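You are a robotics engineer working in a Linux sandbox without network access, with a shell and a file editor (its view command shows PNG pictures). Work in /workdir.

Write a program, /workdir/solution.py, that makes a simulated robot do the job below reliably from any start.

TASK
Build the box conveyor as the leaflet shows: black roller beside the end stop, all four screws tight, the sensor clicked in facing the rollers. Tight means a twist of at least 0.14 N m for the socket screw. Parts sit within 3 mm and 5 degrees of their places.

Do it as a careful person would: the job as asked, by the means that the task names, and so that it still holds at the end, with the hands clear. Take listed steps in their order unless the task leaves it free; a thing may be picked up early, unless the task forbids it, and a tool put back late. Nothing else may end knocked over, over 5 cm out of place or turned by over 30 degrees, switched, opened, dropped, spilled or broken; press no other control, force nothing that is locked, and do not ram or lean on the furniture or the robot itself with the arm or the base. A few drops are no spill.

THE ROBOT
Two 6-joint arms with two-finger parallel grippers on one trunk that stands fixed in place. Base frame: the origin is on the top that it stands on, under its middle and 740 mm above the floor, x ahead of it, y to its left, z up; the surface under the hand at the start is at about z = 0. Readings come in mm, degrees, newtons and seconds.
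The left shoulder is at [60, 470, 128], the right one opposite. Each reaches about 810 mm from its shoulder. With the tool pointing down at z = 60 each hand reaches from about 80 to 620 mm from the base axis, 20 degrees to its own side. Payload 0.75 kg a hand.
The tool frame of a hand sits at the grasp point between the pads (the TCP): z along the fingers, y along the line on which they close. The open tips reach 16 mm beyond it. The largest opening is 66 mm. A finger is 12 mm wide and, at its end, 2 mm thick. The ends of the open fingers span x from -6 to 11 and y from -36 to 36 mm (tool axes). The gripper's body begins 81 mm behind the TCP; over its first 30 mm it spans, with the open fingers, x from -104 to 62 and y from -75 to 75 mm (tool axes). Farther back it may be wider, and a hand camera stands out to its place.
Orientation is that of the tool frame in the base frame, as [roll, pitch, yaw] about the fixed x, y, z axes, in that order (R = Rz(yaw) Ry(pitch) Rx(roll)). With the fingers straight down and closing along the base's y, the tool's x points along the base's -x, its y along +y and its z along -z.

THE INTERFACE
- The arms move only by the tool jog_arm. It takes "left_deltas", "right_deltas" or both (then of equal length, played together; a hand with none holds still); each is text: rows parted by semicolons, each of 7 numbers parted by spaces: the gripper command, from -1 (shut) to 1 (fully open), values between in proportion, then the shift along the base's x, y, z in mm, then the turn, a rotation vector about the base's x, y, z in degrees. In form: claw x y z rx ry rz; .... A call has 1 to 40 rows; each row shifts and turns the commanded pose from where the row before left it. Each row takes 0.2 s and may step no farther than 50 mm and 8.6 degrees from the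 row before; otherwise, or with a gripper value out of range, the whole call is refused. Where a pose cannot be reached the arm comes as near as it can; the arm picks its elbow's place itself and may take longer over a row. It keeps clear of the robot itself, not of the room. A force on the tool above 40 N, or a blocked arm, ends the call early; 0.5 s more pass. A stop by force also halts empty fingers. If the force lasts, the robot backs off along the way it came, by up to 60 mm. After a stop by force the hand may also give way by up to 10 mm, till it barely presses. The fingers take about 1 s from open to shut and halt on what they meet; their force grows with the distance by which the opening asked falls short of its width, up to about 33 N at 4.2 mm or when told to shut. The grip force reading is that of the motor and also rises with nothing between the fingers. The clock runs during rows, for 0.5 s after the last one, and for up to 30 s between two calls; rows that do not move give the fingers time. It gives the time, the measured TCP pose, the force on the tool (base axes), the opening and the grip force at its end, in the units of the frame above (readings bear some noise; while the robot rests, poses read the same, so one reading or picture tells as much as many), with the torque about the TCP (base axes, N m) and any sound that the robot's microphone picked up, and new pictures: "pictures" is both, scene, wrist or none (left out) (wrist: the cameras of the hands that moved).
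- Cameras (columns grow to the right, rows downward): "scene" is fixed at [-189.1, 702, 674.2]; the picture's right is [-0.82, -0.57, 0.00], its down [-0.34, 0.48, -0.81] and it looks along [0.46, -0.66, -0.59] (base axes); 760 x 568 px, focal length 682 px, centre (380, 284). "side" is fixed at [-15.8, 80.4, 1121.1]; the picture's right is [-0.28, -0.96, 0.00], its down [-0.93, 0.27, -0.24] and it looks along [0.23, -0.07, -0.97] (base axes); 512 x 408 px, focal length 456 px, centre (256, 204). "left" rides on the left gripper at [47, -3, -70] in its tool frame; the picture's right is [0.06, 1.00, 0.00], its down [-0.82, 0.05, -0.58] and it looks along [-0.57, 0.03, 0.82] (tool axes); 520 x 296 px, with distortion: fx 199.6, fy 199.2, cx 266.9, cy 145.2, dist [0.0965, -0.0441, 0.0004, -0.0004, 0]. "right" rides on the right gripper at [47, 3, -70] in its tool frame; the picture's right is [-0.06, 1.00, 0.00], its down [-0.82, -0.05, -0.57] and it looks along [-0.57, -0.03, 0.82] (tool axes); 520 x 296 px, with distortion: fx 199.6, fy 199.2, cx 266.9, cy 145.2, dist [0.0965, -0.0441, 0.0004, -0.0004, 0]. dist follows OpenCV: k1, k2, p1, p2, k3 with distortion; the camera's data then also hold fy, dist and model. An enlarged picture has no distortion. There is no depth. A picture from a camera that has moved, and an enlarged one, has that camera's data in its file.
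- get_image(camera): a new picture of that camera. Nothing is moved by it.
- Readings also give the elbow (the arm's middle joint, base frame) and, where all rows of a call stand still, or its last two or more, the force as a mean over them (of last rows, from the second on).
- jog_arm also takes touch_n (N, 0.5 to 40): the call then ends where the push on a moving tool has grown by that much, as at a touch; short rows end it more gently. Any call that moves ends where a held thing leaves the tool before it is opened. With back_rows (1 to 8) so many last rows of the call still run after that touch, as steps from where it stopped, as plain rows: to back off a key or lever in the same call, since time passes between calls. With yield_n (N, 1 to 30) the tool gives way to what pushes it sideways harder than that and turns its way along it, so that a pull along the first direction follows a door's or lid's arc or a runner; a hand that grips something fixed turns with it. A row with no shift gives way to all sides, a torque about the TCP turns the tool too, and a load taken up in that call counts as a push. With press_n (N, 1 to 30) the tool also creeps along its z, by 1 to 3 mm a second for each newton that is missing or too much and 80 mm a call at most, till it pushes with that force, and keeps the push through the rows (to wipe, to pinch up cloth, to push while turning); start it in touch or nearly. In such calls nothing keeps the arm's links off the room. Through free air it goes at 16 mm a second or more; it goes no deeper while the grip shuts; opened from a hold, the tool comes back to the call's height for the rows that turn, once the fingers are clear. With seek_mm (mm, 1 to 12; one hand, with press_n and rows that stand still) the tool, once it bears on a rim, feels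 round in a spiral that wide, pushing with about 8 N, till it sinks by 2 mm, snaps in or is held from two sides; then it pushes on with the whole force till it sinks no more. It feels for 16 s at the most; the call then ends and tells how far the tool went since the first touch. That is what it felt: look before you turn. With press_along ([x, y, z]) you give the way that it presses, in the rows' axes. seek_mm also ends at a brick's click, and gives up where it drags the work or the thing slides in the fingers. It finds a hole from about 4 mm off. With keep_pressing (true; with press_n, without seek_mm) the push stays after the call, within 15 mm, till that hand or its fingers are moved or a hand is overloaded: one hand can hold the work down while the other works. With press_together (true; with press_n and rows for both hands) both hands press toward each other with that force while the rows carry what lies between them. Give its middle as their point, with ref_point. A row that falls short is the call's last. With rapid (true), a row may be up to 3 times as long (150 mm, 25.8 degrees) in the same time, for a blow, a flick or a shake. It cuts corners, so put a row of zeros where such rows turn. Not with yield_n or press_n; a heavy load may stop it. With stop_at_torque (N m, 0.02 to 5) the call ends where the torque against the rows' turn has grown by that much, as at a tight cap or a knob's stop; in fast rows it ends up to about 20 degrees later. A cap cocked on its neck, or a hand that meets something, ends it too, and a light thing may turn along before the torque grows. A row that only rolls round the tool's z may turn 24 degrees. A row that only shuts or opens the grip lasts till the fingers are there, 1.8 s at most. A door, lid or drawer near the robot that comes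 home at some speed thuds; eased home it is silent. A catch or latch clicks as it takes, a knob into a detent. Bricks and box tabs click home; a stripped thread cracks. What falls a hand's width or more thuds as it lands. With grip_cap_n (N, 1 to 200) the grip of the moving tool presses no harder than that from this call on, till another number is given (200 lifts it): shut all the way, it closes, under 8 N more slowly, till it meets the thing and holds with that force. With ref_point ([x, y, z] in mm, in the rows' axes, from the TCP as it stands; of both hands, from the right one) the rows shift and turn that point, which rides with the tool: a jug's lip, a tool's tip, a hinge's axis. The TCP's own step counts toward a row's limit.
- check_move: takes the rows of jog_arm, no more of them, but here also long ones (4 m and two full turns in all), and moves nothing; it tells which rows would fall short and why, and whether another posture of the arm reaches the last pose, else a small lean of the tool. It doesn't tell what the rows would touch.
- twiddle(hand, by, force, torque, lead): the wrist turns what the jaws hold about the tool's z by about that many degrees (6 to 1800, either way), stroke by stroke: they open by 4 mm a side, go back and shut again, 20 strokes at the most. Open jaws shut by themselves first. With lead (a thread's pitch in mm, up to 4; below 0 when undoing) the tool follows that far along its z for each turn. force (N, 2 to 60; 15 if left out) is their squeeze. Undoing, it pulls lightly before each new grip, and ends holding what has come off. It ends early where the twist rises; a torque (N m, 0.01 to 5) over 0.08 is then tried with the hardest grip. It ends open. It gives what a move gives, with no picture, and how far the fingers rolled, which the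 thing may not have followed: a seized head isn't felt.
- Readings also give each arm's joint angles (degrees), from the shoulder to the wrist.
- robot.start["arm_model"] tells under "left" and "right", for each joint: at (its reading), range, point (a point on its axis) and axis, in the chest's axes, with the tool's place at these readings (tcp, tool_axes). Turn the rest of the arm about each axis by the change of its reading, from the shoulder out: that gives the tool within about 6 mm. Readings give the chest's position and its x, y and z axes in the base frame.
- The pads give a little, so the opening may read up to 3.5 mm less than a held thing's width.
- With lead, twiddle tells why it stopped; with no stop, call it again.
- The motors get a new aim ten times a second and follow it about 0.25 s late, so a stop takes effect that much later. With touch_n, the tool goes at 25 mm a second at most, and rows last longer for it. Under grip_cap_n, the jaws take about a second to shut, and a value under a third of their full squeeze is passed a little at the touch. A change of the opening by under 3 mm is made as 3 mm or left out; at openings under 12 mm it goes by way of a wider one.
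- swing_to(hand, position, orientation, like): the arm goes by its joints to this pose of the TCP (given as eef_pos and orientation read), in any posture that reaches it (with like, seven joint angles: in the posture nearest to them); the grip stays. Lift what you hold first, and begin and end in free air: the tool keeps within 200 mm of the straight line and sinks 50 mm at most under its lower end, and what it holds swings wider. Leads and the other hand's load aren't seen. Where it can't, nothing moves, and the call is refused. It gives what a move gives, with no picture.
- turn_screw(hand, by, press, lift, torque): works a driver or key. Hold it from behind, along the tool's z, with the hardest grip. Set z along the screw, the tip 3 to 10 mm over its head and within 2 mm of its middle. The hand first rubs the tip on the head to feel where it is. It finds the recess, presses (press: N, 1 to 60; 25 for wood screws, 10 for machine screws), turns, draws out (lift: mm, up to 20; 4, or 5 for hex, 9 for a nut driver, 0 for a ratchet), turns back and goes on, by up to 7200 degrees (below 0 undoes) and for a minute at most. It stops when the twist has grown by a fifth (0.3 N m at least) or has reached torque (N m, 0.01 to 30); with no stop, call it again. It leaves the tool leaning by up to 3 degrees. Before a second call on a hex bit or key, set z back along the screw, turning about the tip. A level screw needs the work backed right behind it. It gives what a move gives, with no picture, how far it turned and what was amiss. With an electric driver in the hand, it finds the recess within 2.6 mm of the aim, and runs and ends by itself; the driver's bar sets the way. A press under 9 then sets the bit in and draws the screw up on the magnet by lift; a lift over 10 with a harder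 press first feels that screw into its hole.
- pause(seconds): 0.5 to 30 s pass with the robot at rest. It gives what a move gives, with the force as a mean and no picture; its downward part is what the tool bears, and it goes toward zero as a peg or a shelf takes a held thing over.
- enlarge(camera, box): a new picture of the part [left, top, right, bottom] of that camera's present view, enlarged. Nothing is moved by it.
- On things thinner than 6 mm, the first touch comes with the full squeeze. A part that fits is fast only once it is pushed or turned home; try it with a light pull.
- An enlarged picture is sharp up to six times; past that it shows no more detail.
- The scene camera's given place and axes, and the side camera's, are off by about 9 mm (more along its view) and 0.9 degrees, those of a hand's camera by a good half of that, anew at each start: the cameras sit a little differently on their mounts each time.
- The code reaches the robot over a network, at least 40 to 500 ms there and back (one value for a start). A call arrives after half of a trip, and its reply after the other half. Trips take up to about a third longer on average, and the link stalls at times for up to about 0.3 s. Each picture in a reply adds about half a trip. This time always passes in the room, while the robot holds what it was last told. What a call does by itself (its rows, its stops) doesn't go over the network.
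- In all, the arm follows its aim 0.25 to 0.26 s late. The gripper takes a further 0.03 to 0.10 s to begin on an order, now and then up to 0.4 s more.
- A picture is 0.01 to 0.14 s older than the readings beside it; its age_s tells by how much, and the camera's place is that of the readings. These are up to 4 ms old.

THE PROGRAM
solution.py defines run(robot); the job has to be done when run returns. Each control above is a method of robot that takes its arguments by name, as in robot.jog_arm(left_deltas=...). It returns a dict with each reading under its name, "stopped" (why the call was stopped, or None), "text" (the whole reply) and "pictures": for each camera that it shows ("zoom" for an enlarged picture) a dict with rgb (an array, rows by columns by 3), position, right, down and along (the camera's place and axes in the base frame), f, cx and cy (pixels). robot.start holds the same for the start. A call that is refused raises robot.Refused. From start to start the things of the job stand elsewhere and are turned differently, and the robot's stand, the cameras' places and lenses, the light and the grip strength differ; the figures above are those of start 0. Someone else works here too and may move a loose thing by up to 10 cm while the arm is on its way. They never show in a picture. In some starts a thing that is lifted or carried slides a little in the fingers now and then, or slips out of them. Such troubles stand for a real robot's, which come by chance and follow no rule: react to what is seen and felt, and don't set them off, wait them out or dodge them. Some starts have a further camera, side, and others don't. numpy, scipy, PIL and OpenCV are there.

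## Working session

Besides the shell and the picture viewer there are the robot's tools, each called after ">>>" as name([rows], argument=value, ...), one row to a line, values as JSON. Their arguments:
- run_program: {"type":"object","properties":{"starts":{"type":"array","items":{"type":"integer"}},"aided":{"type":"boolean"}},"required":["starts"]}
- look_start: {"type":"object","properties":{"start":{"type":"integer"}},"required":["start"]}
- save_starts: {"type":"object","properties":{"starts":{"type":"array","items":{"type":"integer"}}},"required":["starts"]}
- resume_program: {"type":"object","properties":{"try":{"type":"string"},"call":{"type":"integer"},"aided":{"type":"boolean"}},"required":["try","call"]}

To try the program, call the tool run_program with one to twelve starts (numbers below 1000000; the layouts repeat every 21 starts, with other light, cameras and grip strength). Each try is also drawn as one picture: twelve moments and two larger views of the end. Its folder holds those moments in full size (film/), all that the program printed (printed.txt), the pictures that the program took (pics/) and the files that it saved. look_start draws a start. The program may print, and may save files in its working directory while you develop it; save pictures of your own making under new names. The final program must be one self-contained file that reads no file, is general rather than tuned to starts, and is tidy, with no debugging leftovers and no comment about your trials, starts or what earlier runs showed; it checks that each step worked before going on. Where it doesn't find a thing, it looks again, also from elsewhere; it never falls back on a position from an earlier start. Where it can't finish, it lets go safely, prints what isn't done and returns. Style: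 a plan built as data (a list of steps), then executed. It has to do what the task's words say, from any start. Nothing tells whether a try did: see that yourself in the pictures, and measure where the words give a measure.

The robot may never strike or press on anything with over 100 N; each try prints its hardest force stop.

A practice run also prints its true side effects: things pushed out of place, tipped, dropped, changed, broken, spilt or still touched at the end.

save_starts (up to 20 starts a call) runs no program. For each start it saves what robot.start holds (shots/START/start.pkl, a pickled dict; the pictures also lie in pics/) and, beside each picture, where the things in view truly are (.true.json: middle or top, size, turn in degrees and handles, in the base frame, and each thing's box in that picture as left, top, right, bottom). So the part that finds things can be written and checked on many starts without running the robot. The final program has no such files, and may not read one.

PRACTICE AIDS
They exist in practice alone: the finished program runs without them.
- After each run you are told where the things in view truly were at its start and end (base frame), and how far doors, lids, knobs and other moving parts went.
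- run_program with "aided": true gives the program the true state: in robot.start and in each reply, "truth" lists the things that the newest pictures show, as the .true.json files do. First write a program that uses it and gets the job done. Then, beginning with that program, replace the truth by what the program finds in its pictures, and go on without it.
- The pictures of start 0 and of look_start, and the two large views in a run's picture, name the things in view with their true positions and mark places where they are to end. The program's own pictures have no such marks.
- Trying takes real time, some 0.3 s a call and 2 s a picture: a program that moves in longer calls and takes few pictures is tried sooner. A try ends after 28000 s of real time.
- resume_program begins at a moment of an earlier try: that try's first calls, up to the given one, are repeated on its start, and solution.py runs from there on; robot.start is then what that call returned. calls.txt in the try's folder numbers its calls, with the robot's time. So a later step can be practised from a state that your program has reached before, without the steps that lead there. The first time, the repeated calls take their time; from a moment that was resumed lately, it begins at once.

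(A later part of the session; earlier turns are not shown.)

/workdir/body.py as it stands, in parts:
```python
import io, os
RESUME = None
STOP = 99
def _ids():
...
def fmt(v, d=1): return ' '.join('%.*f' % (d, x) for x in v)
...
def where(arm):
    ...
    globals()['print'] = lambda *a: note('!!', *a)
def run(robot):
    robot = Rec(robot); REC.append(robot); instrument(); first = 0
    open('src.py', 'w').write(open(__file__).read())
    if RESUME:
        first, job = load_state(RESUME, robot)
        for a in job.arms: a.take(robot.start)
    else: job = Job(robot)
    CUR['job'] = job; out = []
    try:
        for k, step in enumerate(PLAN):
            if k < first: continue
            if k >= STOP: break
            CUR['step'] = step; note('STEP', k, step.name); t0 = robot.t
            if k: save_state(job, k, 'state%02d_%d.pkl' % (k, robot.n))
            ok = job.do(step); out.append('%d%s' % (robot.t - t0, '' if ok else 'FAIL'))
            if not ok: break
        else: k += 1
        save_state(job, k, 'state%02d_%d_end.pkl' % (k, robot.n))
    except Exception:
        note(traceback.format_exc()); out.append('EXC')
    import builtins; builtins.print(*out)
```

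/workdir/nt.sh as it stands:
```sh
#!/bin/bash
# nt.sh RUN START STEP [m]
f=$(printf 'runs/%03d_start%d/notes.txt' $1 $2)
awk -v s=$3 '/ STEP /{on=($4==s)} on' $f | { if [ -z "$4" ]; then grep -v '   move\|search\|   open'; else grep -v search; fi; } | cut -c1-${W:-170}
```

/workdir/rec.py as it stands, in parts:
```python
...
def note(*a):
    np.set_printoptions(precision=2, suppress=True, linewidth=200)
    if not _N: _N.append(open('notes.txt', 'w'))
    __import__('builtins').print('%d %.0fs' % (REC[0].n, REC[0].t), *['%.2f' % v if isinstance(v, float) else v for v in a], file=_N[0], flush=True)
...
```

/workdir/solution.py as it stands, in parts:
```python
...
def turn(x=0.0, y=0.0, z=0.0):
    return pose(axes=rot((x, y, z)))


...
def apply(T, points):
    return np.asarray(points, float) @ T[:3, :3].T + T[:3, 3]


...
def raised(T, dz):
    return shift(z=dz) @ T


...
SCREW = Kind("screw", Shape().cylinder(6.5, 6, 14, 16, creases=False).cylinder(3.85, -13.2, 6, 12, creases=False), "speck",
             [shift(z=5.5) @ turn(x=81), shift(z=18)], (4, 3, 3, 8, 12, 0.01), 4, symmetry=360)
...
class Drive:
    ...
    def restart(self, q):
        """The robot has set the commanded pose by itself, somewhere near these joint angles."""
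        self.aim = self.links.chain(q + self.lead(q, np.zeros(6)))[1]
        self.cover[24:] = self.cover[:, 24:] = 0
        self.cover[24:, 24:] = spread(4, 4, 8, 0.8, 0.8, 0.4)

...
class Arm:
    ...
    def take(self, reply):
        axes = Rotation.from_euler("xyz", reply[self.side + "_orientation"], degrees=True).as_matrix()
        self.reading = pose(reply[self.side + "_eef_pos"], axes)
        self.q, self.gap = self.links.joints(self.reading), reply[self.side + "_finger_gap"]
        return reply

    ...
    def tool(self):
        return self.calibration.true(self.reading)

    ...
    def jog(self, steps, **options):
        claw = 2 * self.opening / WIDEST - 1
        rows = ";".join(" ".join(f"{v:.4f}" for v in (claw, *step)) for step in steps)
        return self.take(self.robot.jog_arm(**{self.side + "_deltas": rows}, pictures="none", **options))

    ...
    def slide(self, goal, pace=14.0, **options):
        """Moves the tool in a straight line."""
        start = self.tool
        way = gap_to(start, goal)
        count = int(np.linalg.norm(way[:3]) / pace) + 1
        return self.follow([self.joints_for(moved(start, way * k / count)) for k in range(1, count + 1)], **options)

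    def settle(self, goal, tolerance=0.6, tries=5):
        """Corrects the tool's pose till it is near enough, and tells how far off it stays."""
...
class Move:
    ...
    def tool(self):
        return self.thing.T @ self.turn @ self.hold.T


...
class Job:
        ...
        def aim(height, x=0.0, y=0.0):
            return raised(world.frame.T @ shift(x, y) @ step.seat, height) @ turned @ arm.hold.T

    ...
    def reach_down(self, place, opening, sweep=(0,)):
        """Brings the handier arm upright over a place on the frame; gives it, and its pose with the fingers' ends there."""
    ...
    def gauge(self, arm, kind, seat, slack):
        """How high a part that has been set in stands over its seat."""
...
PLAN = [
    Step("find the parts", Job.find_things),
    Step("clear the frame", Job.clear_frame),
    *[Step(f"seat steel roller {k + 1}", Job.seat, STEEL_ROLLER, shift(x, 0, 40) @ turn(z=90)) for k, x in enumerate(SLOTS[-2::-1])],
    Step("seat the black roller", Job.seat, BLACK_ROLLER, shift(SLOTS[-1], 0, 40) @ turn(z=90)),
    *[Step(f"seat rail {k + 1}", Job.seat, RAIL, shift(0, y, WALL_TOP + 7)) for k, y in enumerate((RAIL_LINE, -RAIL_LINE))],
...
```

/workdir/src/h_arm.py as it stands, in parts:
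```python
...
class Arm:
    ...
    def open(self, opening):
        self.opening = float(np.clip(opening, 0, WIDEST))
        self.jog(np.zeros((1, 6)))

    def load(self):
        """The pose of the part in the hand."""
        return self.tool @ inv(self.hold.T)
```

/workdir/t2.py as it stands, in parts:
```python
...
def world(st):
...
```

```bash
cd /workdir && W=210 ./nt.sh 17 10 13 | head -70; W=210 ./nt.sh 17 5 11 | tail -40
```

```text
395 659s STEP 13 set screw 2
395 659s  plan right screw 184.3 -340.2 16.2 cost 14 tilt 46 hold 9 0 20 -0 -132 -0 open 28 spot False
399 668s   confirm False screw 184.3 -340.2 16.2 err -1.7 0.8 -1.8 fits scr:0.54/98/1.0
399 668s !! set screw 2: the screw is not where it was
408 696s  plan right screw 283.2 -186.4 13.3 cost 9 tilt 47 hold 9 0 20 -0 -132 -0 open 28 spot False
412 709s   confirm False screw 283.2 -186.4 13.3 err -0.8 -9.4 8.3 fits scr:0.30/123/1.0
412 709s !! set screw 2: the screw is not where it was
418 723s  plan right screw 167.5 -307.1 15.7 cost 13 tilt 46 hold 9 0 20 -0 -132 -0 open 28 spot False
422 733s   confirm False screw 167.5 -307.1 15.7 err -1.5 -0.1 -2.3 fits scr:0.46/99/1.0
422 733s !! set screw 2: the screw is not where it was
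430 759s  plan right screw 167.7 -307.2 15.1 cost 12 tilt 48 hold 9 0 20 -0 -132 -0 open 28 spot False
434 769s   confirm False screw 167.7 -307.2 15.1 err -1.3 -0.2 -2.9 fits scr:0.47/94/1.0
434 769s !! set screw 2: the screw is not where it was
446 809s  plan right screw 183.3 -341.6 15.0 cost 12 tilt 44 hold 9 0 20 -0 -132 -0 open 28 spot False
450 820s   confirm False screw 183.3 -341.6 15.0 err -2.7 -0.6 -3.0 fits scr:0.57/98/1.0
450 820s !! set screw 2: the screw is not where it was
456 836s  plan right screw 183.7 -340.6 16.3 cost 10 tilt 42 hold 9 0 20 -0 -132 -0 open 28 spot False
461 853s   confirm False screw 183.7 -340.6 16.3 err -2.3 0.4 -1.7 fits scr:0.56/100/1.0
461 853s !! set screw 2: the screw is not where it was
468 871s  plan right screw 167.5 -306.3 16.4 cost 10 tilt 41 hold 9 0 20 -0 -132 -0 open 28 spot False
472 884s   confirm False screw 167.5 -306.3 16.4 err -1.5 0.7 -1.6 fits scr:0.55/99/1.0
472 884s !! set screw 2: the screw is not where it was
479 906s  plan right screw 167.9 -307.0 15.1 cost 13 tilt 48 hold 9 0 20 -0 -132 -0 open 28 spot False
483 916s   confirm False screw 167.9 -307.0 15.1 err -1.1 0.0 -2.9 fits scr:0.47/99/1.0
483 916s !! set screw 2: the screw is not where it was
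489 931s  plan right screw 184.2 -340.2 16.2 cost 10 tilt 46 hold 9 0 20 -0 -132 -0 open 28 spot False
493 940s   confirm False screw 184.2 -340.2 16.2 err -1.8 0.8 -1.8 fits scr:0.54/97/1.0
493 940s !! set screw 2: the screw is not where it was
499 955s  plan right screw 167.4 -306.1 16.4 cost 10 tilt 40 hold 9 0 20 -0 -132 -0 open 28 spot False
503 968s   confirm False screw 167.4 -306.1 16.4 err -1.6 0.9 -1.6 fits scr:0.47/104/1.0
503 968s !! set screw 2: the screw is not where it was
511 991s  plan right screw 184.3 -340.8 15.3 cost 12 tilt 48 hold 9 0 20 -0 -132 -0 open 28 spot False
515 1002s   confirm False screw 184.3 -340.8 15.3 err -1.7 0.2 -2.7 fits scr:0.53/98/1.0
515 1002s !! set screw 2: the screw is not where it was
523 1023s  plan right screw 184.5 -341.6 17.0 cost 10 tilt 44 hold 9 0 20 -0 -132 -0 open 28 spot False
527 1038s   confirm False screw 184.5 -341.6 17.0 err -1.5 -0.6 -1.0 fits scr:0.56/97/1.0
527 1038s !! set screw 2: the screw is not where it was
537 1071s  plan right screw 167.7 -306.2 14.6 cost 11 tilt 44 hold 9 0 20 -0 -132 -0 open 28 spot False
541 1081s   confirm False screw 167.7 -306.2 14.6 err -1.3 0.8 -3.4 fits scr:0.57/98/1.0
541 1081s !! set screw 2: the screw is not where it was
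547 1098s  plan right screw 168.0 -306.1 16.7 cost 10 tilt 41 hold 9 0 20 -0 -132 -0 open 28 spot False
551 1111s   confirm False screw 168.0 -306.1 16.7 err -1.0 0.9 -1.3 fits scr:0.40/104/1.0
551 1111s !! set screw 2: the screw is not where it was
561 1143s  plan right screw 168.4 -305.9 16.0 cost 12 tilt 48 hold 9 0 20 -0 -132 -0 open 28 spot False
565 1155s   confirm True screw 172.8 -305.0 17.6 err 3.8 2.0 -0.4 fits scr:0.64/101/1.0
565 1155s  plan right screw 172.8 -305.0 17.6 cost 9 tilt 29 hold 9 0 20 -0 -132 -0 open 28 spot False
570 1171s   confirm True screw 167.3 -306.8 16.1 err -1.7 0.2 -1.9 fits scr:0.84/95/1.0
570 1171s  plan right screw 167.3 -306.8 16.1 cost 11 tilt 49 hold 9 0 20 -0 -132 -0 open 28 spot False
575 1187s   confirm False screw 167.3 -306.8 16.1 err -1.7 0.2 -1.9 fits scr:0.50/99/1.0
575 1187s !! set screw 2: the screw is not where it was
585 1215s  plan right screw 167.7 -306.0 15.9 cost 10 tilt 43 hold 9 0 20 -0 -132 -0 open 28 spot False
589 1230s   confirm False screw 167.7 -306.0 15.9 err -1.3 1.0 -2.1 fits scr:0.56/96/1.0
589 1230s !! set screw 2: the screw is not where it was
595 1248s  plan right screw 291.5 -190.8 18.6 cost 12 tilt 52 hold 9 0 20 -0 -132 -0 open 28 spot False
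599 1260s   confirm False screw 291.5 -190.8 18.6 err 7.5 -13.8 13.6 fits scr:0.26/161/0.6
599 1260s !! set screw 2: the screw is not where it was
609 1291s  plan right screw 168.4 -305.9 16.1 cost 11 tilt 47 hold 9 0 20 -0 -132 -0 open 28 spot False
613 1304s   confirm True screw 171.1 -303.8 15.8 err 2.1 3.2 -2.2 fits scr:0.87/98/1.0
616 1307s   confirm True screw 171.9 -303.9 16.1 err 2.9 3.1 -1.9 fits scr:0.86/113/1.0
405 636s   confirm True screw 168.2 -216.3 15.0 err -1.8 -2.3 -3.0 fits scr:0.85/109/0.8
412 647s   measure True seat -1.2 1.2 35.7 ends -0.0 0.3 -0.0 hold 2.6 -0.5 22.8 0.3 178.9 -1.6 err -2.9 -1.8 -1.3 0.82/77 fra:0.77/680/1.0
415 649s   measure True seat -0.9 -0.1 25.2 ends 0.1 -0.1 -0.0 hold 2.3 -1.1 22.5 0.6 179.4 -1.7 err -3.1 -2.2 -1.8 0.83/77 fra:0.77/623/1.0
425 673s   measure True seat -2.6 1.4 44.2 ends 0.6 0.1 -0.0 hold 3.1 -0.5 15.6 0.1 -177.4 0.1 err -2.7 -2.4 -0.8 0.75/93 fra:0.82/419/1.0
428 676s   measure True seat -0.7 0.2 22.8 ends -0.2 -0.0 -0.0 hold 2.3 -0.6 15.5 0.1 -178.6 0.5 err -2.8 -3.4 -1.2 0.80/83 fra:0.82/381/1.0
437 692s   measure True seat -2.2 1.5 9.5 ends -2.5 0.9 -0.4 hold 2.3 0.9 24.8 -0.6 165.3 3.5 err -1.6 -1.0 9.5 0.70/75 fra:0.82/301/1.0
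437 692s !! set screw 1: there is no free spot for the screw
439 696s Traceback (most recent call last):
  File "solution.py", line 1767, in do
    if step.action(self, step):
       ~~~~~~~~~~~^^^^^^^^^^^^
  File "solution.py", line 1663, in seat
    return self.lay_down(arm, goal) if turned is None else self.insert(arm, step, turned)
           ~~~~~~~~~~~~~^^^^^^^^^^^
  File "solution.py", line 1612, in lay_down
    raise Trouble(f"there is no free spot for the {kind.name}")
<run_path>.Trouble: there is no free spot for the screw

During handling of the above exception, another exception occurred:

Traceback (most recent call last):
  File "solution.py", line 1890, in run
    ok = job.do(step); out.append('%d%s' % (robot.t - t0, '' if ok else 'FAIL'))
  File "solution.py", line 1771, in do
    self.recover()
    ~~~~~~~~~~~~^^
  File "solution.py", line 1762, in recover
    arm.slide(arm.links.drawn_in(raised(arm.tool, 30), 0))
    ~~~~~~~~~^^^^^^^^^^^^^^^^^^^^^^^^^^^^^^^^^^^^^^^^^^^^^
  File "solution.py", line 983, in slide
    return self.follow([self.joints_for(moved(start, way * k / count)) for k in range(1, count + 1)], **options)
           ~~~~~~~~~~~^^^^^^^^^^^^^^^^^^^^^^^^^^^^^^^^^^^^^^^^^^^^^^^^^^^^^^^^^^^^^^^^^^^^^^^^^^^^^^^^^^^^^^^^^^
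  File "solution.py", line 1843, in g
    r = f(self, *a, **k); after(self, r, *a, **k); return r
  File "solution.py", line 973, in follow
    reply = self.command(path, pace, **options)
  File "solution.py", line 956, in command
    raise Trouble(f"the {self.side} arm was stopped: {reply['stopped']}")
<run_path>.Trouble: the right arm was stopped: stopped in row 4 (right hand): the force on the tool passed its limit at 45 N (the readings are from after the stop); the commanded pose is now the measured one
```

```bash
cd /workdir && cat src/d_links.py rec.py; ls runs/017_start10/ runs/017_start12/; python3 - <<'E'
import pickle
for s,cs in ((10,(389,390,391)),(12,(448,449,450,451))):
    log=pickle.load(open(f'runs/017_start{s}/log.pkl','rb'))
    print(type(log), len(log))
    for c in cs:
        e=log[c]
        print(c, [type(x) for x in e] if isinstance(e,(list,tuple)) else e.keys())
        break
E
```

```text
# ---------------------------------------------------------------- the links of an arm

JOINT_AXES = np.array([Z, Y, Y, Z, Y, Z])
JOINT_RANGES = np.array([(-165, 165), (-60, 77), (30, 160), (-125, 125), (14, 120), (-168, 168)], float)


class Links:
    """Kinematics in these joints: swing, lean from upright, elbow bend, forearm roll, wrist bend, tool roll."""

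    def __init__(self, model, chest):
        points = np.array(model["point"], float) + chest
        self.shoulder = points[1]
        self.upper, self.fore = np.linalg.norm(points[3] - points[1]), np.linalg.norm(points[5] - points[3])
        self.hand = np.linalg.norm(model["tcp"] + chest - points[5])

    def chain(self, q):
        """The pose of every joint (it turns about its axis in JOINT_AXES), and of the tool."""
        offsets = [self.shoulder, 0, self.upper * Z, self.fore * Z, 0, 0]
        T, frames = np.eye(4), []
        for offset, axis, angle in zip(offsets, JOINT_AXES, q):
            T = T @ pose(offset, rot(axis * angle))
            frames.append(T)
        return np.array(frames), T @ shift(z=self.hand)

    def levers(self, frames, tool):
        """The axes of the joints, and the lever of a weight at the tool about each of them, in half metres."""
        axes = np.einsum("jab,jb->ja", frames[:, :3, :3], JOINT_AXES)
        return axes, (np.cross(tool[:3, 3] - frames[:, :3, 3], -Z) * axes).sum(1) / 500

    def elbows(self, q):
        return self.shoulder + self.upper * Rotation.from_euler("ZY", q[:, :2], degrees=True).apply(Z)

    def tools(self, q):
        """The tool's poses for many sets of joint angles."""
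        forearm = Rotation.from_euler("ZY", np.c_[q[:, 0], q[:, 1] + q[:, 2]], degrees=True)
        T = np.tile(np.eye(4), (len(q), 1, 1))
        T[:, :3, :3] = (forearm * Rotation.from_euler("ZYZ", q[:, 3:], degrees=True)).as_matrix()
        T[:, :3, 3] = self.elbows(q) + self.fore * forearm.apply(Z) + self.hand * T[:, :3, 2]
        return T

    def joints(self, T):
        """Joint angles for one tool pose or many; the elbow is straight where a pose is too far."""
        x, y, z = np.moveaxis(T[..., :3, 3] - self.hand * T[..., :3, 2] - self.shoulder, -1, 0)
        swing, span = np.arctan2(y, x), np.sqrt(x * x + y * y + z * z)
        bend = np.arccos(np.clip((span ** 2 - self.upper ** 2 - self.fore ** 2) / (2 * self.upper * self.fore), -1, 1))
        lean = np.arctan2(np.hypot(x, y), z) - np.arctan2(self.fore * np.sin(bend), self.upper + self.fore * np.cos(bend))
        c, s, cp, sp = np.cos(swing), np.sin(swing), np.cos(lean + bend), np.sin(lean + bend)
        forearm = np.stack([np.stack(row, -1) for row in ((c * cp, s * cp, -sp), (-s, c, 0 * c), (c * sp, s * sp, cp))], -2)
        W = forearm @ T[..., :3, :3]
        wrist = [np.arctan2(W[..., 1, 2], W[..., 0, 2]), np.arccos(np.clip(W[..., 2, 2], -1, 1)), np.arctan2(W[..., 2, 1], -W[..., 2, 0])]
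        return np.degrees(np.stack([swing, lean, bend] + wrist, -1))

    def drawn_in(self, T, share):
        """The pose at the same height, within reach, and by that share nearer to an easy distance from the shoulder."""
        wrist = T[:3, 3] - self.hand * T[:3, 2] - self.shoulder
        out = np.hypot(*wrist[:2])
        wanted = min(out + share * (330 - out), np.sqrt(max(575 ** 2 - wrist[2] ** 2, 200 ** 2)))
        return shift(*wrist[:2] * (wanted / out - 1)) @ T


def hand_balls(gap):
    """Balls (centre and radius, tool axes) that stand for the gripper; on the fingers they are mere points."""
    balls = [(x, 0, z, r) for x, z, r in ((50, -78, 12), (50, -96, 17), (28, -94, 18), (-45, -108, 27), (-75, -110, 28),
                                          (-100, -114, 30), (0, -135, 46), (0, -175, 46), (0, -215, 46))]
    balls += [(-8, y, -96, 25) for y in (-42, -21, 0, 21, 42)]
    for side in (1, -1):
        balls += [(x, side * (gap / 2 + y), z, 0) for x in (-27, -13, 1, 15, 29) for y in (3.5, 25) for z in (-46, -62, -78)]
        balls += [(-5, side * (gap / 2 + 26), -95, 19)]
        for up in (0, 2.5, 5, 8, 12, 16, 21, 26, 32, 39, 47):
            balls += [(x, side * (gap / 2 + y), 16 - up, 0) for x in np.linspace(-3.2 - 0.285 * up, 8 + 0.225 * up, 3)
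                      for y in (0.065 * up, 2 + 0.36 * up)]
    return np.array(balls, float)


# ---- development only
import pickle, time, traceback
def _pack(r):
    r = dict(r)
    if r.get('pictures'):
        r['pictures'] = {c: dict(p, rgb=cv2.imencode('.png', p['rgb'])[1]) for c, p in r['pictures'].items()}
    return r
class Rec:
    def __init__(s, robot):
        s._r = robot; s.start = robot.start; s.Refused = robot.Refused; s._f = open('log.pkl', 'wb'); s.n = 0; s.t = 0; s.truth = []
        pickle.dump(('start', {}, _pack(robot.start)), s._f)
    def __getattr__(s, name):
        def call(**k):
            s.n += 1
            try: r = getattr(s._r, name)(**k)
            except s.Refused as e:
                pickle.dump((name, k, {'refused': str(e)}), s._f); s._f.flush(); note('REFUSED', name, e); raise
            pickle.dump((name, k, _pack(r)), s._f); s._f.flush(); s.t = r.get('t', s.t); s.truth = r.get('truth') or s.truth
            return r
        return call
_N = []
def note(*a):
    np.set_printoptions(precision=2, suppress=True, linewidth=200)
    if not _N: _N.append(open('notes.txt', 'w'))
    __import__('builtins').print('%d %.0fs' % (REC[0].n, REC[0].t), *['%.2f' % v if isinstance(v, float) else v for v in a], file=_N[0], flush=True)
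REC = []
runs/017_start10/:
calls.txt
film
film.png
log.pkl
notes.txt
pics
printed.txt
solution.py
src.py
state01_46.pkl
state02_46.pkl
state03_82.pkl
state04_114.pkl
state05_161.pkl
state06_193.pkl
state07_225.pkl
state08_257.pkl
state09_289.pkl
state10_318.pkl
state11_344.pkl
state12_378.pkl
state13_395.pkl
state13_620_end.pkl

runs/017_start12/:
calls.txt
film
film.png
log.pkl
notes.txt
pics
printed.txt
solution.py
src.py
state01_46.pkl
state02_46.pkl
state03_88.pkl
state04_119.pkl
state05_151.pkl
state06_199.pkl
state07_231.pkl
state08_262.pkl
state09_336.pkl
state10_377.pkl
state11_407.pkl
state12_437.pkl
state13_456.pkl
<class 'tuple'> 3Traceback (most recent call last):
  File "<stdin>", line 6, in <module>
IndexError: tuple index out of range
```

```bash
cd /workdir && cat > ld.py <<'E'
import pickle
def load(run,start):
    out=[]
    with open('runs/%03d_start%d/log.pkl'%(run,start),'rb') as f:
        while True:
            try: out.append(pickle.load(f))
            except EOFError: return out
E
python3 - <<'E'
from ld import load
for s,cs in ((10,(389,390,391)),(12,(448,449,450,451,452))):
    log=load(17,s)
    for c in cs:
        n,k,r=log[c]
        print(s,c,n,r['right_eef_pos'],r['right_orientation'],r['right_joint angles'],r['right_wrist_torque'],r['right_finger_gap'], [x for x in r if not x.startswith(('left','right','chest'))])
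log=load(17,12)
print(log[0][2]['arm_model']['right'])
print([t for t in log[456][2]['truth'] if 'screw' in t['name']])
print(log[450][2]['text'][-300:])
E
ls runs/017_start12/film
```

```text
10 389 jog_arm [373.3, -88.1, 83.7] [-177.6, -2.4, -87.9] [52.0, 30.6, 0.0, 73.4, -3.5, 76.4, -39.4] [0.35, -0.09, 0.01] 27.8 ['stopped', 'text', 't', 'truth', 'pictures']
10 390 jog_arm [373.5, -87.6, 84.1] [-177.6, -2.4, -88.2] [52.0, 30.7, 0.0, 73.2, -3.5, 76.5, -39.0] [0.35, -0.12, 0.03] 27.8 ['stopped', 'text', 't', 'truth', 'pictures']
10 391 twiddle [373.4, -87.4, 81.8] [177.1, 0.6, 57.3] [51.9, 30.8, 0.0, 73.5, -3.0, 76.0, 175.3] [0.2, -0.35, 0.09] 11.8 ['stopped', 'text', 't', 'fingers rolled', 'strokes', 'truth', 'pictures']
12 448 jog_arm [368.9, -143.9, 88.7] [176.4, 3.2, -91.5] [44.4, 21.6, 0.0, 87.2, 5.0, 71.4, -45.9] [0.27, -0.19, -0.03] 27.8 ['stopped', 'text', 't', 'truth', 'pictures']
12 449 jog_arm [369.4, -144.0, 90.3] [176.9, 3.3, -91.5] [44.5, 21.3, 0.0, 87.4, 4.8, 71.1, -45.7] [-0.14, 0.33, 0.03] 27.8 ['stopped', 'text', 't', 'truth', 'pictures']
12 450 twiddle [370.2, -139.1, 72.0] [-175.0, -1.2, 48.4] [44.6, 22.8, 0.0, 88.9, 5.5, 67.5, 174.1] [0.29, -0.17, -0.06] 66.0 ['stopped', 'text', 't', 'fingers rolled', 'strokes', 'truth', 'pictures']
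12 451 twiddle [369.2, -134.2, 71.6] [-174.5, -1.2, 47.6] [44.9, 23.3, 0.0, 88.1, 6.0, 67.8, 175.0] [0.2, -0.07, -0.05] 65.7 ['stopped', 'text', 't', 'fingers rolled', 'strokes', 'truth', 'pictures']
12 452 twiddle [367.9, -121.8, 65.3] [-173.4, -2.4, 49.6] [45.6, 24.7, 0.0, 87.3, 7.4, 66.3, 173.0] [0.53, -0.15, 0.18] 46.5 ['stopped', 'text', 't', 'fingers rolled', 'strokes', 'truth', 'pictures']
{'at': [52.67, 21.31, 0.0, 59.54, 0.15, 99.86, 52.6], 'range': [[-175.0, 175.0], [-104.0, 70.0], [0.0, 0.0], [2.0, 178.0], [-175.0, 175.0], [-105.0, 126.0], [-175.0, 175.0]], 'point': [[60.0, -470.0, -48.0], [60.0, -470.0, 0.0], [60.0, -470.0, 0.0], [159.7, -339.2, 257.9], [279.5, -182.2, 289.7], [339.3, -103.7, 305.6], [338.3, -104.5, 200.8]], 'axis': [[0.0, 0.0, 1.0], [-0.7952, 0.6063, 0.0], [0.0, 0.0, 0.0], [-0.7952, 0.6063, 0.0], [0.5986, 0.7851, 0.159], [-0.7955, 0.606, 0.0026], [-0.0096, -0.0084, -0.9999]], 'slides': [False, False, False, False, False, False, False], 'tcp': [337.5, -105.3, 105.8], 'tool_axes': [[-1.0, -0.0009, 0.0089], [-0.001, 1.0, -0.0084], [-0.0088, -0.0084, -0.9999]]}
[{'name': 'socket screw', 'centre': [173.0, -263.0, 18.0], 'size': [13.0, 13.0, 28.0], 'yaw': -78.0, 'tilt': 0, 'foot_top_z': [4.0, 32.0]}, {'name': 'socket screw', 'centre': [372.0, -140.0, 62.0], 'size': [13.0, 13.0, 28.0], 'yaw': -19.0, 'tilt': 0, 'foot_top_z': [48.0, 76.0]}, {'name': 'socket screw', 'centre': [346.0, -348.0, 5.0], 'size': [13.0, 13.0, 28.0], 'yaw': -102.0, 'tilt': 81, 'foot_top_z': [-5.0, 16.0]}, {'name': 'socket screw', 'centre': [196.0, -375.0, 18.0], 'size': [13.0, 13.0, 28.0], 'yaw': -78.0, 'tilt': 0, 'foot_top_z': [4.0, 32.0]}]
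que: [0.29, -0.17, -0.06]
right_finger_gap: 66.0
right_grip_force: 0.2
right_joint angles: [44.6, 22.8, 0.0, 88.9, 5.5, 67.5, 174.1]
right_elbow: [182.1, -349.9, 381.9]
chest position: [0.2, -0.0, 127.9]
chest axes: [[1.0, 0.0, 0.0], [0.0, 1.0, 0.0], [0.0, 0.0, 1.0]]
fingers rolled: 201.0
strokes: 4
00_0s.png
01_32s.png
02_67s.png
03_128s.png
04_165s.png
05_214s.png
06_285s.png
07_362s.png
08_452s.png
09_564s.png
10_709s.png
11_923s.png
```

```bash
cd /workdir && python3 - <<'E'
from ld import load
log=load(17,10)
print(log[378][0], list(log[378][2]))
E
sed -n 375,380p runs/017_start10/calls.txt; head -3 runs/017_start10/calls.txt; cat src/a_geom.py head.py ed.py
```

```text
enlarge ['stopped', 'text', '4.18 times; it has an f, cx and cy of its own', 'truth', 'pictures']
375 591.5 s jog_arm
376 592.7 s jog_arm
377 593.2 s enlarge
378 593.8 s enlarge
379 595.1 s jog_arm
380 597.9 s jog_arm
1 1.0 s jog_arm
2 5.0 s jog_arm
3 8.2 s jog_arm
# ---------------------------------------------------------------- poses


def rot(vector):
    """Rotation matrix of a rotation vector in degrees."""
    return cv2.Rodrigues(np.radians(np.asarray(vector, float)))[0]


def rotvec(matrix):
    return Rotation.from_matrix(matrix).as_rotvec(degrees=True)


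def pose(place=(0, 0, 0), axes=None):
    T = np.eye(4)
    T[:3, 3] = place
    if axes is not None:
        T[:3, :3] = axes
    return T


def shift(x=0.0, y=0.0, z=0.0):
    return pose((x, y, z))


def turn(x=0.0, y=0.0, z=0.0):
    return pose(axes=rot((x, y, z)))


def inv(T):
    return pose(-T[:3, :3].T @ T[:3, 3], T[:3, :3].T)


def apply(T, points):
    return np.asarray(points, float) @ T[:3, :3].T + T[:3, 3]


def unit(v):
    return np.asarray(v, float) / (np.linalg.norm(v, axis=-1, keepdims=True) + 1e-12)


def twist(d):
    """The pose of a small step: three shifts in mm, three turns in degrees."""
    return pose(d[:3], rot(d[3:]))


def untwist(T):
    return np.r_[T[:3, 3], rotvec(T[:3, :3])]


def gap_to(T, goal):
    """Shift and turn, in base axes, that take pose T to the goal."""
    return np.r_[goal[:3, 3] - T[:3, 3], rotvec(goal[:3, :3] @ T[:3, :3].T)]


def moved(T, d):
    return pose(T[:3, 3] + d[:3], rot(d[3:]) @ T[:3, :3])


def raised(T, dz):
    return shift(z=dz) @ T


def adjoint(T):
    """Carries a step given in T's own axes over to the axes that T is given in."""
    A = np.zeros((6, 6))
    A[:3, :3] = A[3:, 3:] = T[:3, :3]
    A[:3, 3:] = np.cross(T[:3, 3], T[:3, :3].T).T * RAD
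    return A


def heading(v):
    return float(np.degrees(np.arctan2(v[1], v[0])))


def wrap(angle, period=360.0):
    return (angle + period / 2) % period - period / 2


def spread(*sigmas):
    return np.diag(np.square(np.asarray(sigmas, float)))
"""Builds the box conveyor: finds the parts with the hand cameras, then works through PLAN and checks every step."""
from itertools import product

import cv2
import numpy as np
from scipy.linalg import block_diag
from scipy.spatial.transform import Rotation

RAD = np.pi / 180
X, Y, Z = np.eye(3)


import re
def sub(path, old, new, count=1):
    p='/workdir/src/'+path if not path.startswith('/') else path
    s=open(p).read()
    assert s.count(old)>=1, ('missing', path, old[:70])
    assert count!=1 or s.count(old)==1, ('many', path, old[:70])
    open(p,'w').write(s.replace(old,new))
def func(path, name, new, indent=4):
    """replace a def/class block by name"""
    p='/workdir/src/'+path
    s=open(p).read(); pad=' '*indent
    m=re.search(r'^%s(def|class) %s\b.*\n((%s .*|)\n)*'%(pad,name,pad),s+'\n',re.M)
    assert m, name
    old=m.group(0).rstrip('\n')
    open(p,'w').write(s.replace(old,new.strip('\n')))
```

```bash
cd /workdir && python3 - <<'E'
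s=open('body.py').read()
s=s.replace("""        for a in job.arms: a.take(robot.start)
""","")
s=s.replace("RESUME = None","RESUME = os.environ.get('X', 'RESUMEPATH') or None")
s=s.replace("STOP = 99","STOP = STOPAT")
s=s.replace("def run(robot):","#EXTRA\ndef run(robot):")
s=s.replace("RESUME = os.environ.get('X', 'RESUMEPATH') or None","RESUME = 'RESUMEPATH'")
open('body.py','w').write(s)
E
cat > mk.sh <<'E'
#!/bin/bash
# mk.sh [RUN START STEP [STOP [extra.py]]] : resume from the saved state before STEP;  mk.sh - - - STOP
cd /workdir
R=""; if [ -n "$1" ] && [ "$1" != "-" ]; then R=$(ls /workdir/runs/$(printf '%03d' $1)_start$2/state$(printf '%02d' $3)_*.pkl | head -1); echo $R; fi
(cat head.py; for f in src/*.py; do cat $f; echo; echo; done; cat rec.py; sed "s#RESUMEPATH#$R#; s#STOPAT#${4:-99}#" body.py; [ -n "$5" ] && cat $5) > solution.py; python3 -m py_compile solution.py
E
cat > exp1.py <<'E'
def roll(arm, degrees, pace=20, **options):
    count = int(np.ceil(abs(degrees) / pace)); axis = arm.drive.aim[:3, 2]
    reply = arm.jog([np.r_[0, 0, 0, axis * degrees / count]] * count, **options)
    if reply["stopped"]: arm.drive.restart(arm.q); note(reply['stopped'])
    else: arm.drive.aim = arm.drive.aim @ turn(z=degrees)
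    return reply
def tighten(self, step):
    frame = self.world.frame
    arm, T = self.reach_down(apply(step.seat, 6 * Z), 24, (-50, 0, 50))
    out = self.gauge(arm, SCREW, step.seat, 8)
    T = T @ turn(z=-150 - arm.q[5])
    roll(arm, -150 - arm.q[5])
    def say(tag, r):
        t = min([t for t in r['truth'] if 'screw' in t['name'] and 'holder' not in t['name']], key=lambda t: np.linalg.norm(np.array(t['centre']) - arm.tool[:3, 3]))
        note(tag, 'q6 %.1f' % arm.q[5], where(arm), 'gap %.1f' % arm.gap, 'tz %.3f' % (np.array(r[arm.side + '_wrist_torque']) @ arm.reading[:3, 2]), 'F', fmt(r[arm.side + '_ft_force'], 0), 'screw', t['centre'][2], t['yaw'], t['tilt'], r.get('sound') or '')
    arm.slide(raised(frame.T @ T, out + 12))
    out = self.gauge(arm, SCREW, step.seat, 8)
    for stroke in range(7):
        arm.slide(raised(frame.T @ T, out + 1.5), pace=5)
        arm.settle(raised(frame.T @ T, out + 1.5), 0.6, 2)
        arm.open(0)
        for k in range(10 if stroke > 2 else 3):
            r = roll(arm, 30 if stroke > 2 else 100, 10 if stroke > 2 else 20); say('roll', r)
        arm.open(24)
        say('back', roll(arm, -300))
        out = self.gauge(arm, SCREW, step.seat, 8)
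    arm.slide(raised(arm.tool, 22))
    return True
Job.tighten = tighten
for s in PLAN:
    if 'tighten' in s.name: s.action = tighten
E
./mk.sh 17 10 12 13 exp1.py
```

```text
/workdir/runs/017_start10/state12_378.pkl
```

>>> resume_program(try="017_start10", call=378, aided=true)

```text
start 10: the program ran to its end; ended at 1083 s after 347 calls; force stops 1, the hardest at 40 N; side effects: none; picture: runs/018_start10/film.png
truly, at the start (base frame, mm): steel roller middle [351.0, 502.0, 14.0], turned 119.0 degrees; steel roller middle [280.0, 384.0, 22.0], turned -90.0 degrees; steel roller middle [280.0, 336.0, 22.0], turned -90.0 degrees; steel roller middle [210.0, 237.0, 14.0], turned 108.0 degrees; steel roller middle [486.0, 415.0, 22.0], turned -83.0 degrees; steel roller middle [492.0, 368.0, 22.0], turned -83.0 degrees; brake roller middle [462.0, 240.0, 14.0], turned 77.0 degrees; guide rail middle [455.0, 22.0, 19.0], turned -87.0 degrees; guide rail middle [515.0, 25.0, 19.0], turned -87.0 degrees; end stop middle [455.0, -240.0, 16.0], turned 12.0 degrees; socket screw middle [136.0, -238.0, 18.0], turned -64.0 degrees; socket screw middle [284.0, -177.0, 5.0], turned -141.0 degrees; socket screw middle [169.0, -306.0, 18.0], turned -64.0 degrees; socket screw middle [186.0, -340.0, 18.0], turned -64.0 degrees; box sensor middle [355.0, -444.0, 11.0], turned -95.0 degrees; roller rest middle [492.0, 368.0, 14.0], turned -83.0 degrees
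truly, at the end (base frame, mm): steel roller middle [302.0, 185.0, 40.0], turned -90.0 degrees; steel roller middle [303.0, 135.0, 40.0], turned -90.0 degrees; steel roller middle [303.0, 85.0, 40.0], turned 90.0 degrees; steel roller middle [303.0, -65.0, 40.0], turned 90.0 degrees; steel roller middle [304.0, 35.0, 40.0], turned 90.0 degrees; steel roller middle [304.0, -15.0, 40.0], turned -90.0 degrees; brake roller middle [303.0, -115.0, 40.0], turned 90.0 degrees; guide rail middle [234.0, 35.0, 57.0], turned -90.0 degrees; guide rail middle [372.0, 35.0, 57.0], turned -90.0 degrees; end stop middle [455.0, -240.0, 16.0], turned 12.0 degrees; socket screw middle [372.0, -90.0, 58.0], turned -172.0 degrees; socket screw middle [169.0, -307.0, 18.0], turned -64.0 degrees; socket screw middle [186.0, -341.0, 18.0], turned -64.0 degrees; box sensor middle [355.0, -444.0, 11.0], turned -95.0 degrees; rail rest middle [485.0, 23.0, 6.0], turned -87.0 degrees; roller rest middle [280.0, 360.0, 14.0], turned -90.0 degrees
1083
```

```bash
cd /workdir && grep -v "   move\|   open" runs/018_start10/notes.txt | cut -c1-150 | head -120; cat runs/018_start10/printed.txt | tail -5
```

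```text
0 0s STEP 12 tighten screw 1
4 598s !! tighten screw 1: the screw cannot be made out in its place
9 604s !! tighten screw 1: the screw cannot be made out in its place
13 608s !! tighten screw 1: the screw cannot be made out in its place
18 613s !! tighten screw 1: the screw cannot be made out in its place
23 619s !! tighten screw 1: the screw cannot be made out in its place
28 625s !! tighten screw 1: the screw cannot be made out in its place
33 631s !! tighten screw 1: the screw cannot be made out in its place
38 636s !! tighten screw 1: the screw cannot be made out in its place
42 640s !! tighten screw 1: the screw cannot be made out in its place
47 646s   gauge screw 4.31 truth [372.0, -90.0, 63.0, 0] fits fra:0.77/513/1.0 scr:0.47/94/0.4 scr:0.89/98/0.4 scr:0.89/98/0.4 scr:0.89/98/0.4
51 650s   gauge screw 4.36 truth [372.0, -90.0, 63.0, 0] fits fra:0.79/568/1.0 scr:0.40/103/1.0 scr:0.84/106/1.0 scr:0.84/106/1.0 scr:0.84/106/1.0
54 656s roll q6 -50.4 tool 371.2 -90.1 84.2 gap 11.8 tz 0.005 F 4 6 7 screw 63.00 118.00 0 
55 658s roll q6 49.2 tool 371.4 -90.1 84.2 gap 11.8 tz -0.068 F -1 -1 3 screw 62.00 19.00 0 
56 660s roll q6 149.2 tool 371.3 -90.0 83.8 gap 11.8 tz 0.008 F 5 7 8 screw 62.00 -80.00 0 
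58 665s back q6 -149.4 tool 373.9 -91.9 80.6 gap 23.7 tz 0.065 F 7 7 8 screw 62.00 -80.00 0 
60 665s   gauge screw 3.67 truth [372.0, -90.0, 62.0, 0] fits fra:0.79/544/1.0 scr:0.39/114/1.0 scr:0.87/118/1.0 scr:0.87/118/1.0 scr:0.33/121/1.0
65 673s roll q6 -50.2 tool 371.2 -89.2 85.8 gap 11.8 tz -0.016 F -7 -11 0 screw 62.00 -179.00 0 
66 675s roll q6 49.4 tool 372.1 -89.9 85.2 gap 11.8 tz -0.026 F 3 2 7 screw 61.00 81.00 0 
67 677s roll q6 149.4 tool 371.2 -90.5 85.0 gap 11.8 tz -0.062 F -0 -2 6 screw 61.00 -18.00 0 
69 682s back q6 -148.7 tool 370.2 -87.5 84.3 gap 23.7 tz 0.086 F 2 4 4 screw 61.00 -18.00 0 
71 682s   gauge screw 2.28 truth [372.0, -90.0, 61.0, 0] fits fra:0.77/568/1.0 scr:0.85/115/1.0 scr:0.85/115/1.0 scr:0.85/115/1.0 scr:0.34/119/1.0
76 690s roll q6 -50.5 tool 371.3 -89.5 82.5 gap 11.8 tz -0.005 F -8 -12 -0 screw 61.00 -118.00 0 
77 692s roll q6 49.6 tool 371.6 -90.0 82.2 gap 11.8 tz -0.076 F -4 -4 2 screw 60.00 142.00 0 
78 694s roll q6 149.1 tool 371.3 -90.1 81.6 gap 11.8 tz -0.080 F -8 -12 -1 screw 60.00 43.00 0 
80 699s back q6 -148.9 tool 372.3 -88.5 80.7 gap 23.7 tz 0.051 F 4 5 3 screw 60.00 43.00 0 
82 699s   gauge screw 1.54 truth [372.0, -90.0, 60.0, 0] fits fra:0.78/542/1.0 scr:0.85/117/1.0 scr:0.85/116/1.0 scr:0.44/118/1.0 scr:0.44/125/1.0
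87 706s roll q6 -120.5 tool 370.9 -89.6 83.2 gap 11.5 tz -0.048 F -9 -12 0 screw 60.00 13.00 0 
88 708s roll q6 -90.7 tool 371.1 -89.5 83.1 gap 11.5 tz -0.035 F -4 -4 4 screw 60.00 -17.00 0 
89 709s roll q6 -60.4 tool 371.2 -89.4 83.0 gap 11.5 tz 0.010 F -10 -12 -1 screw 60.00 -47.00 0 
90 711s roll q6 -30.6 tool 371.4 -89.4 82.9 gap 11.5 tz -0.036 F -12 -16 -0 screw 59.00 -76.00 0 
91 712s roll q6 -0.4 tool 371.8 -89.9 82.8 gap 11.5 tz -0.034 F -5 -7 3 screw 59.00 -107.00 0 
92 714s roll q6 29.4 tool 371.8 -90.0 82.6 gap 11.5 tz -0.039 F -5 -7 3 screw 59.00 -136.00 0 
93 715s roll q6 59.4 tool 371.7 -90.3 82.6 gap 11.5 tz -0.020 F -6 -8 2 screw 59.00 -166.00 0 
94 716s roll q6 89.5 tool 371.7 -90.2 82.4 gap 11.5 tz -0.011 F -3 -4 4 screw 59.00 164.00 0 
95 718s roll q6 119.4 tool 371.4 -90.2 82.2 gap 11.5 tz -0.021 F 4 5 9 screw 59.00 134.00 0 
96 719s roll q6 149.5 tool 371.2 -90.1 82.1 gap 11.5 tz -0.034 F -4 -4 4 screw 59.00 104.00 0 
98 724s back q6 -149.5 tool 372.6 -88.2 82.4 gap 23.7 tz -0.002 F -2 -2 2 screw 59.00 104.00 0 
100 724s   gauge screw 0.51 truth [372.0, -90.0, 59.0, 0] fits fra:0.78/547/1.0 scr:0.84/114/1.0 scr:0.85/114/1.0 scr:0.39/116/1.0 scr:0.45/123/1.0
105 731s roll q6 -120.1 tool 368.9 -89.6 81.7 gap 11.5 tz -0.051 F 11 15 -0 screw 59.00 75.00 0 
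106 733s roll q6 -90.4 tool 369.7 -88.3 81.9 gap 11.5 tz -0.116 F 2 5 -8 screw 59.00 46.00 0 
107 734s roll q6 -60.3 tool 370.5 -88.1 82.3 gap 11.5 tz -0.090 F 3 5 -9 screw 59.00 17.00 0 
108 736s roll q6 -30.1 tool 371.4 -88.5 82.6 gap 11.5 tz -0.063 F -1 -2 -10 screw 58.00 -12.00 0 
109 737s roll q6 -0.1 tool 371.8 -89.3 82.6 gap 11.5 tz 0.020 F 12 14 -2 screw 58.00 -41.00 0 
110 738s roll q6 29.8 tool 371.9 -89.7 82.6 gap 11.5 tz -0.011 F 8 8 -6 screw 58.00 -70.00 0 
111 740s roll q6 59.8 tool 371.8 -90.2 82.5 gap 11.5 tz -0.045 F 9 8 -6 screw 58.00 -100.00 0 
112 742s roll q6 89.8 tool 371.4 -90.5 82.6 gap 11.5 tz -0.074 F 3 2 -7 screw 58.00 -130.00 0 
113 743s roll q6 119.3 tool 371.1 -90.8 82.9 gap 11.5 tz -0.184 F 5 4 -4 screw 58.00 -149.00 0 
114 744s roll q6 149.6 tool 370.8 -90.8 83.1 gap 12.2 tz -0.100 F 15 16 -1 screw 58.00 -152.00 0 
116 749s back q6 -149.0 tool 369.6 -90.6 83.4 gap 24.1 tz 0.037 F 12 16 0 screw 58.00 -152.00 0 
118 749s   gauge screw -0.85 truth [372.0, -90.0, 58.0, 0] fits fra:0.78/562/1.0 scr:0.86/114/1.0 scr:0.46/117/1.0 scr:0.44/117/1.0 scr:0.45/121/1.0
123 757s roll q6 -121.2 tool 367.5 -89.3 80.8 gap 11.5 tz -0.196 F 8 13 -1 screw 58.00 -152.00 0 
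124 759s roll q6 -91.3 tool 367.3 -86.6 81.5 gap 12.2 tz -0.115 F 4 8 -5 screw 58.00 -153.00 0 
125 760s roll q6 -61.1 tool 370.0 -86.7 82.4 gap 11.5 tz -0.106 F 10 14 -2 screw 58.00 -153.00 0 
126 762s roll q6 -31.0 tool 371.6 -90.0 82.5 gap 12.2 tz -0.044 F 4 5 -4 screw 58.00 -153.00 0 
127 763s roll q6 -0.9 tool 369.7 -92.5 82.5 gap 11.5 tz -0.137 F 2 3 -1 screw 58.00 -153.00 0 
128 765s roll q6 29.0 tool 366.9 -91.8 82.7 gap 10.7 tz -0.092 F 2 6 -6 screw 58.00 -153.00 0 
129 766s stopped in row 3 (right hand): the held thing left the tool; the commanded pose is now the measured one
129 766s roll q6 58.7 tool 361.2 -89.6 82.6 gap 0.0 tz 0.027 F 8 11 4 screw 58.00 -153.00 0 
130 768s roll q6 88.2 tool 360.3 -89.1 82.4 gap 0.0 tz -0.016 F 1 2 2 screw 58.00 -153.00 0 
131 769s roll q6 117.8 tool 360.7 -89.2 82.4 gap 0.0 tz -0.037 F -4 -3 -2 screw 58.00 -153.00 0 
132 771s roll q6 148.1 tool 360.4 -89.3 81.3 gap 0.0 tz -0.035 F 7 10 2 screw 58.00 -153.00 0 
134 776s back q6 -151.0 tool 362.4 -89.4 83.0 gap 24.1 tz -0.019 F 0 -0 -1 screw 58.00 -153.00 0 
136 776s   gauge screw -0.77 truth [372.0, -90.0, 58.0, 0] fits fra:0.78/532/1.0 scr:0.85/120/1.0 scr:0.39/122/1.0 scr:0.42/123/1.0 scr:0.50/119/1.0
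141 783s roll q6 -120.9 tool 371.5 -89.3 80.7 gap 11.5 tz -0.173 F -9 -7 1 screw 58.00 -153.00 0 
142 785s roll q6 -91.0 tool 373.2 -90.9 80.5 gap 12.2 tz -0.115 F -2 1 7 screw 58.00 -154.00 0 
143 786s roll q6 -61.0 tool 373.0 -92.8 80.5 gap 11.5 tz -0.148 F 5 10 13 screw 58.00 -156.00 0 
144 788s roll q6 -31.8 tool 371.5 -95.2 80.5 gap 10.4 tz -0.353 F -8 -9 10 screw 58.00 -168.00 0 
145 789s roll q6 -2.0 tool 367.6 -96.9 80.6 gap 6.3 tz -0.426 F -9 -9 16 screw 58.00 -169.00 0 
146 791s roll q6 29.2 tool 363.2 -94.9 80.7 gap 1.1 tz -0.102 F -8 -4 19 screw 58.00 -170.00 0 
147 792s stopped in row 3 (right hand): the held thing left the tool; the commanded pose is now the measured one
147 792s roll q6 42.7 tool 361.2 -92.8 80.8 gap 0.0 tz -0.035 F 2 2 1 screw 58.00 -170.00 0 
148 794s roll q6 72.1 tool 360.2 -91.8 80.4 gap 0.0 tz -0.040 F 8 14 8 screw 58.00 -170.00 0 
149 795s roll q6 101.9 tool 360.3 -92.1 80.5 gap 0.0 tz 0.028 F 3 6 2 screw 58.00 -170.00 0 
150 796s roll q6 131.8 tool 361.4 -92.8 80.6 gap 0.0 tz -0.015 F 5 8 2 screw 58.00 -170.00 0 
152 802s back q6 -165.5 tool 386.7 -100.1 85.5 gap 23.3 tz 0.333 F 12 -3 -9 screw 58.00 -170.00 0 
154 802s !! tighten screw 1: the screw cannot be made out in its place
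159 811s   gauge screw -0.39 truth [372.0, -90.0, 58.0, 0] fits fra:0.79/529/1.0 scr:0.88/95/0.4 scr:0.88/95/0.4 scr:0.39/96/0.4 scr:0.42/100/0.7
163 816s   gauge screw -0.72 truth [372.0, -90.0, 58.0, 0] fits fra:0.79/559/1.0 scr:0.83/105/1.0 scr:0.43/109/1.0 scr:0.44/108/1.0 scr:0.47/110/1.0
166 821s roll q6 -51.1 tool 371.6 -89.9 80.6 gap 11.5 tz -0.129 F 0 -0 5 screw 58.00 -170.00 0 
167 823s roll q6 48.6 tool 362.6 -91.2 80.8 gap 5.2 tz -0.164 F -1 4 17 screw 58.00 -173.00 0 
168 825s stopped in row 3 (right hand): the held thing left the tool; the commanded pose is now the measured one
168 825s roll q6 98.0 tool 361.6 -84.2 80.3 gap 0.0 tz 0.062 F 10 12 6 screw 58.00 -173.00 0 
170 830s back q6 -174.9 tool 364.1 -88.5 83.8 gap 24.4 tz 0.048 F -6 -11 0 screw 58.00 -173.00 0 
172 830s   gauge screw -0.75 truth [372.0, -90.0, 58.0, 0] fits fra:0.77/402/1.0 scr:0.87/90/1.0 scr:0.88/90/1.0 scr:0.52/92/1.0 scr:0.53/91/1.0
178 839s stopped in row 5 (right hand): the held thing left the tool; the commanded pose is now the measured one
178 839s roll q6 -74.7 tool 357.8 -79.4 84.5 gap 0.0 tz -0.004 F 1 0 2 screw 58.00 -173.00 0 
179 841s roll q6 24.8 tool 358.0 -79.6 84.0 gap 0.0 tz -0.005 F 0 -0 -0 screw 58.00 -173.00 0 
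180 842s roll q6 124.6 tool 357.6 -79.2 83.8 gap 0.0 tz -0.006 F 6 9 2 screw 58.00 -173.00 0 
182 848s back q6 -174.4 tool 373.6 -109.7 84.8 gap 20.7 tz -0.113 F -3 -27 9 screw 58.00 -173.00 0 
184 848s   gauge screw -0.55 truth [372.0, -90.0, 58.0, 0] fits fra:0.75/362/1.0 scr:0.87/97/1.0 scr:0.87/97/1.0 scr:0.63/83/1.0 scr:0.62/83/1.0
185 850s !! tighten screw 1: the right arm was stopped: stopped in row 5 (right hand): the force on the tool passed its limit at 40 N (the readings ar
190 859s   gauge screw -0.94 truth [372.0, -90.0, 58.0, 0] fits fra:0.78/514/1.0 scr:0.88/95/0.4 scr:0.88/95/0.4 scr:0.45/99/0.7 scr:0.45/99/0.7
194 863s   gauge screw -0.79 truth [372.0, -90.0, 58.0, 0] fits fra:0.80/553/1.0 scr:0.83/107/1.0 scr:0.46/111/1.0 scr:0.46/111/1.0 scr:0.49/113/1.0
199 871s roll q6 -50.8 tool 371.6 -89.7 81.4 gap 11.5 tz -0.053 F 11 13 -0 screw 58.00 -173.00 0 
200 873s roll q6 49.3 tool 361.9 -91.1 81.7 gap 4.8 tz -0.220 F -2 3 -0 screw 58.00 -173.00 0 
201 875s stopped in row 3 (right hand): the held thing left the tool; the commanded pose is now the measured one
201 875s roll q6 92.7 tool 362.0 -86.0 84.0 gap 0.0 tz -0.015 F 8 10 3 screw 58.00 -173.00 0 
203 880s back q6 -174.9 tool 363.6 -88.4 84.3 gap 24.4 tz 0.068 F -9 -14 -4 screw 58.00 -173.00 0 
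205 880s   gauge screw -1.07 truth [372.0, -90.0, 58.0, 0] fits fra:0.78/408/1.0 scr:0.87/92/1.0 scr:0.87/92/1.0 scr:0.49/91/1.0 scr:0.47/91/1.0
211 889s stopped in row 5 (right hand): the held thing left the tool; the commanded pose is now the measured one
211 889s roll q6 -75.3 tool 358.4 -80.0 85.5 gap 0.0 tz -0.043 F 7 10 4 screw 58.00 -173.00 0 
212 891s roll q6 23.8 tool 357.3 -80.1 85.4 gap 0.0 tz -0.050 F 5 8 2 screw 58.00 -173.00 0 
213 893s roll q6 124.0 tool 356.3 -79.9 81.2 gap 0.0 tz 0.003 F 2 3 -2 screw 58.00 -173.00 0 
215 898s back q6 -174.1 tool 381.0 -105.9 84.2 gap 20.7 tz 0.108 F 10 -15 5 screw 58.00 -172.00 0 
217 898s !! tighten screw 1: the screw cannot be made out in its place
222 908s !! tighten screw 1: the screw cannot be made out in its place
226 912s !! tighten screw 1: the screw cannot be made out in its place
231 918s !! tighten screw 1: the screw cannot be made out in its place
236 924s   gauge screw -1.35 truth [372.0, -90.0, 58.0, 0] fits fra:0.79/508/1.0 scr:0.89/58/0.5 scr:0.89/58/0.5 scr:0.45/98/0.7 scr:0.44/99/0.7
240 928s   gauge screw -0.79 truth [372.0, -90.0, 58.0, 0] fits fra:0.79/547/1.0 scr:0.84/110/1.0 scr:0.46/113/1.0 scr:0.47/113/1.0 scr:0.49/115/1.0
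245 936s roll q6 -51.9 tool 371.6 -89.7 80.7 gap 11.5 tz -0.165 F -1 4 8 screw 58.00 -172.00 0 
246 938s roll q6 48.7 tool 372.8 -90.4 80.5 gap 12.2 tz -0.077 F 5 7 12 screw 58.00 -172.00 0 
247 940s roll q6 148.1 tool 370.5 -90.2 80.7 gap 11.8 tz -0.137 F -3 -4 6 screw 58.00 -173.00 0 
249 945s back q6 -149.5 tool 375.7 -91.9 80.6 gap 24.1 tz 0.074 F 0 -2 7 screw 58.00 -173.00 0 
251 945s   gauge screw -0.86 truth [372.0, -90.0, 58.0, 0] fits fra:0.77/513/1.0 scr:0.86/113/1.0 scr:0.47/115/1.0 scr:0.39/116/1.0 scr:0.44/120/1.0
256 953s roll q6 -51.1 tool 370.8 -86.8 81.3 gap 11.5 tz -0.149 F 13 18 -0 screw 58.00 -173.00 0 
257 955s roll q6 49.1 tool 366.6 -90.7 81.5 gap 11.1 tz -0.106 F 10 17 1 screw 58.00 -173.00 0 
258 956s stopped in row 3 (right hand): the held thing left the tool; the commanded pose is now the measured one
258 956s roll q6 86.4 tool 361.2 -85.8 81.8 gap 0.0 tz 0.023 F 9 10 4 screw 58.00 -173.00 0 
1083
```

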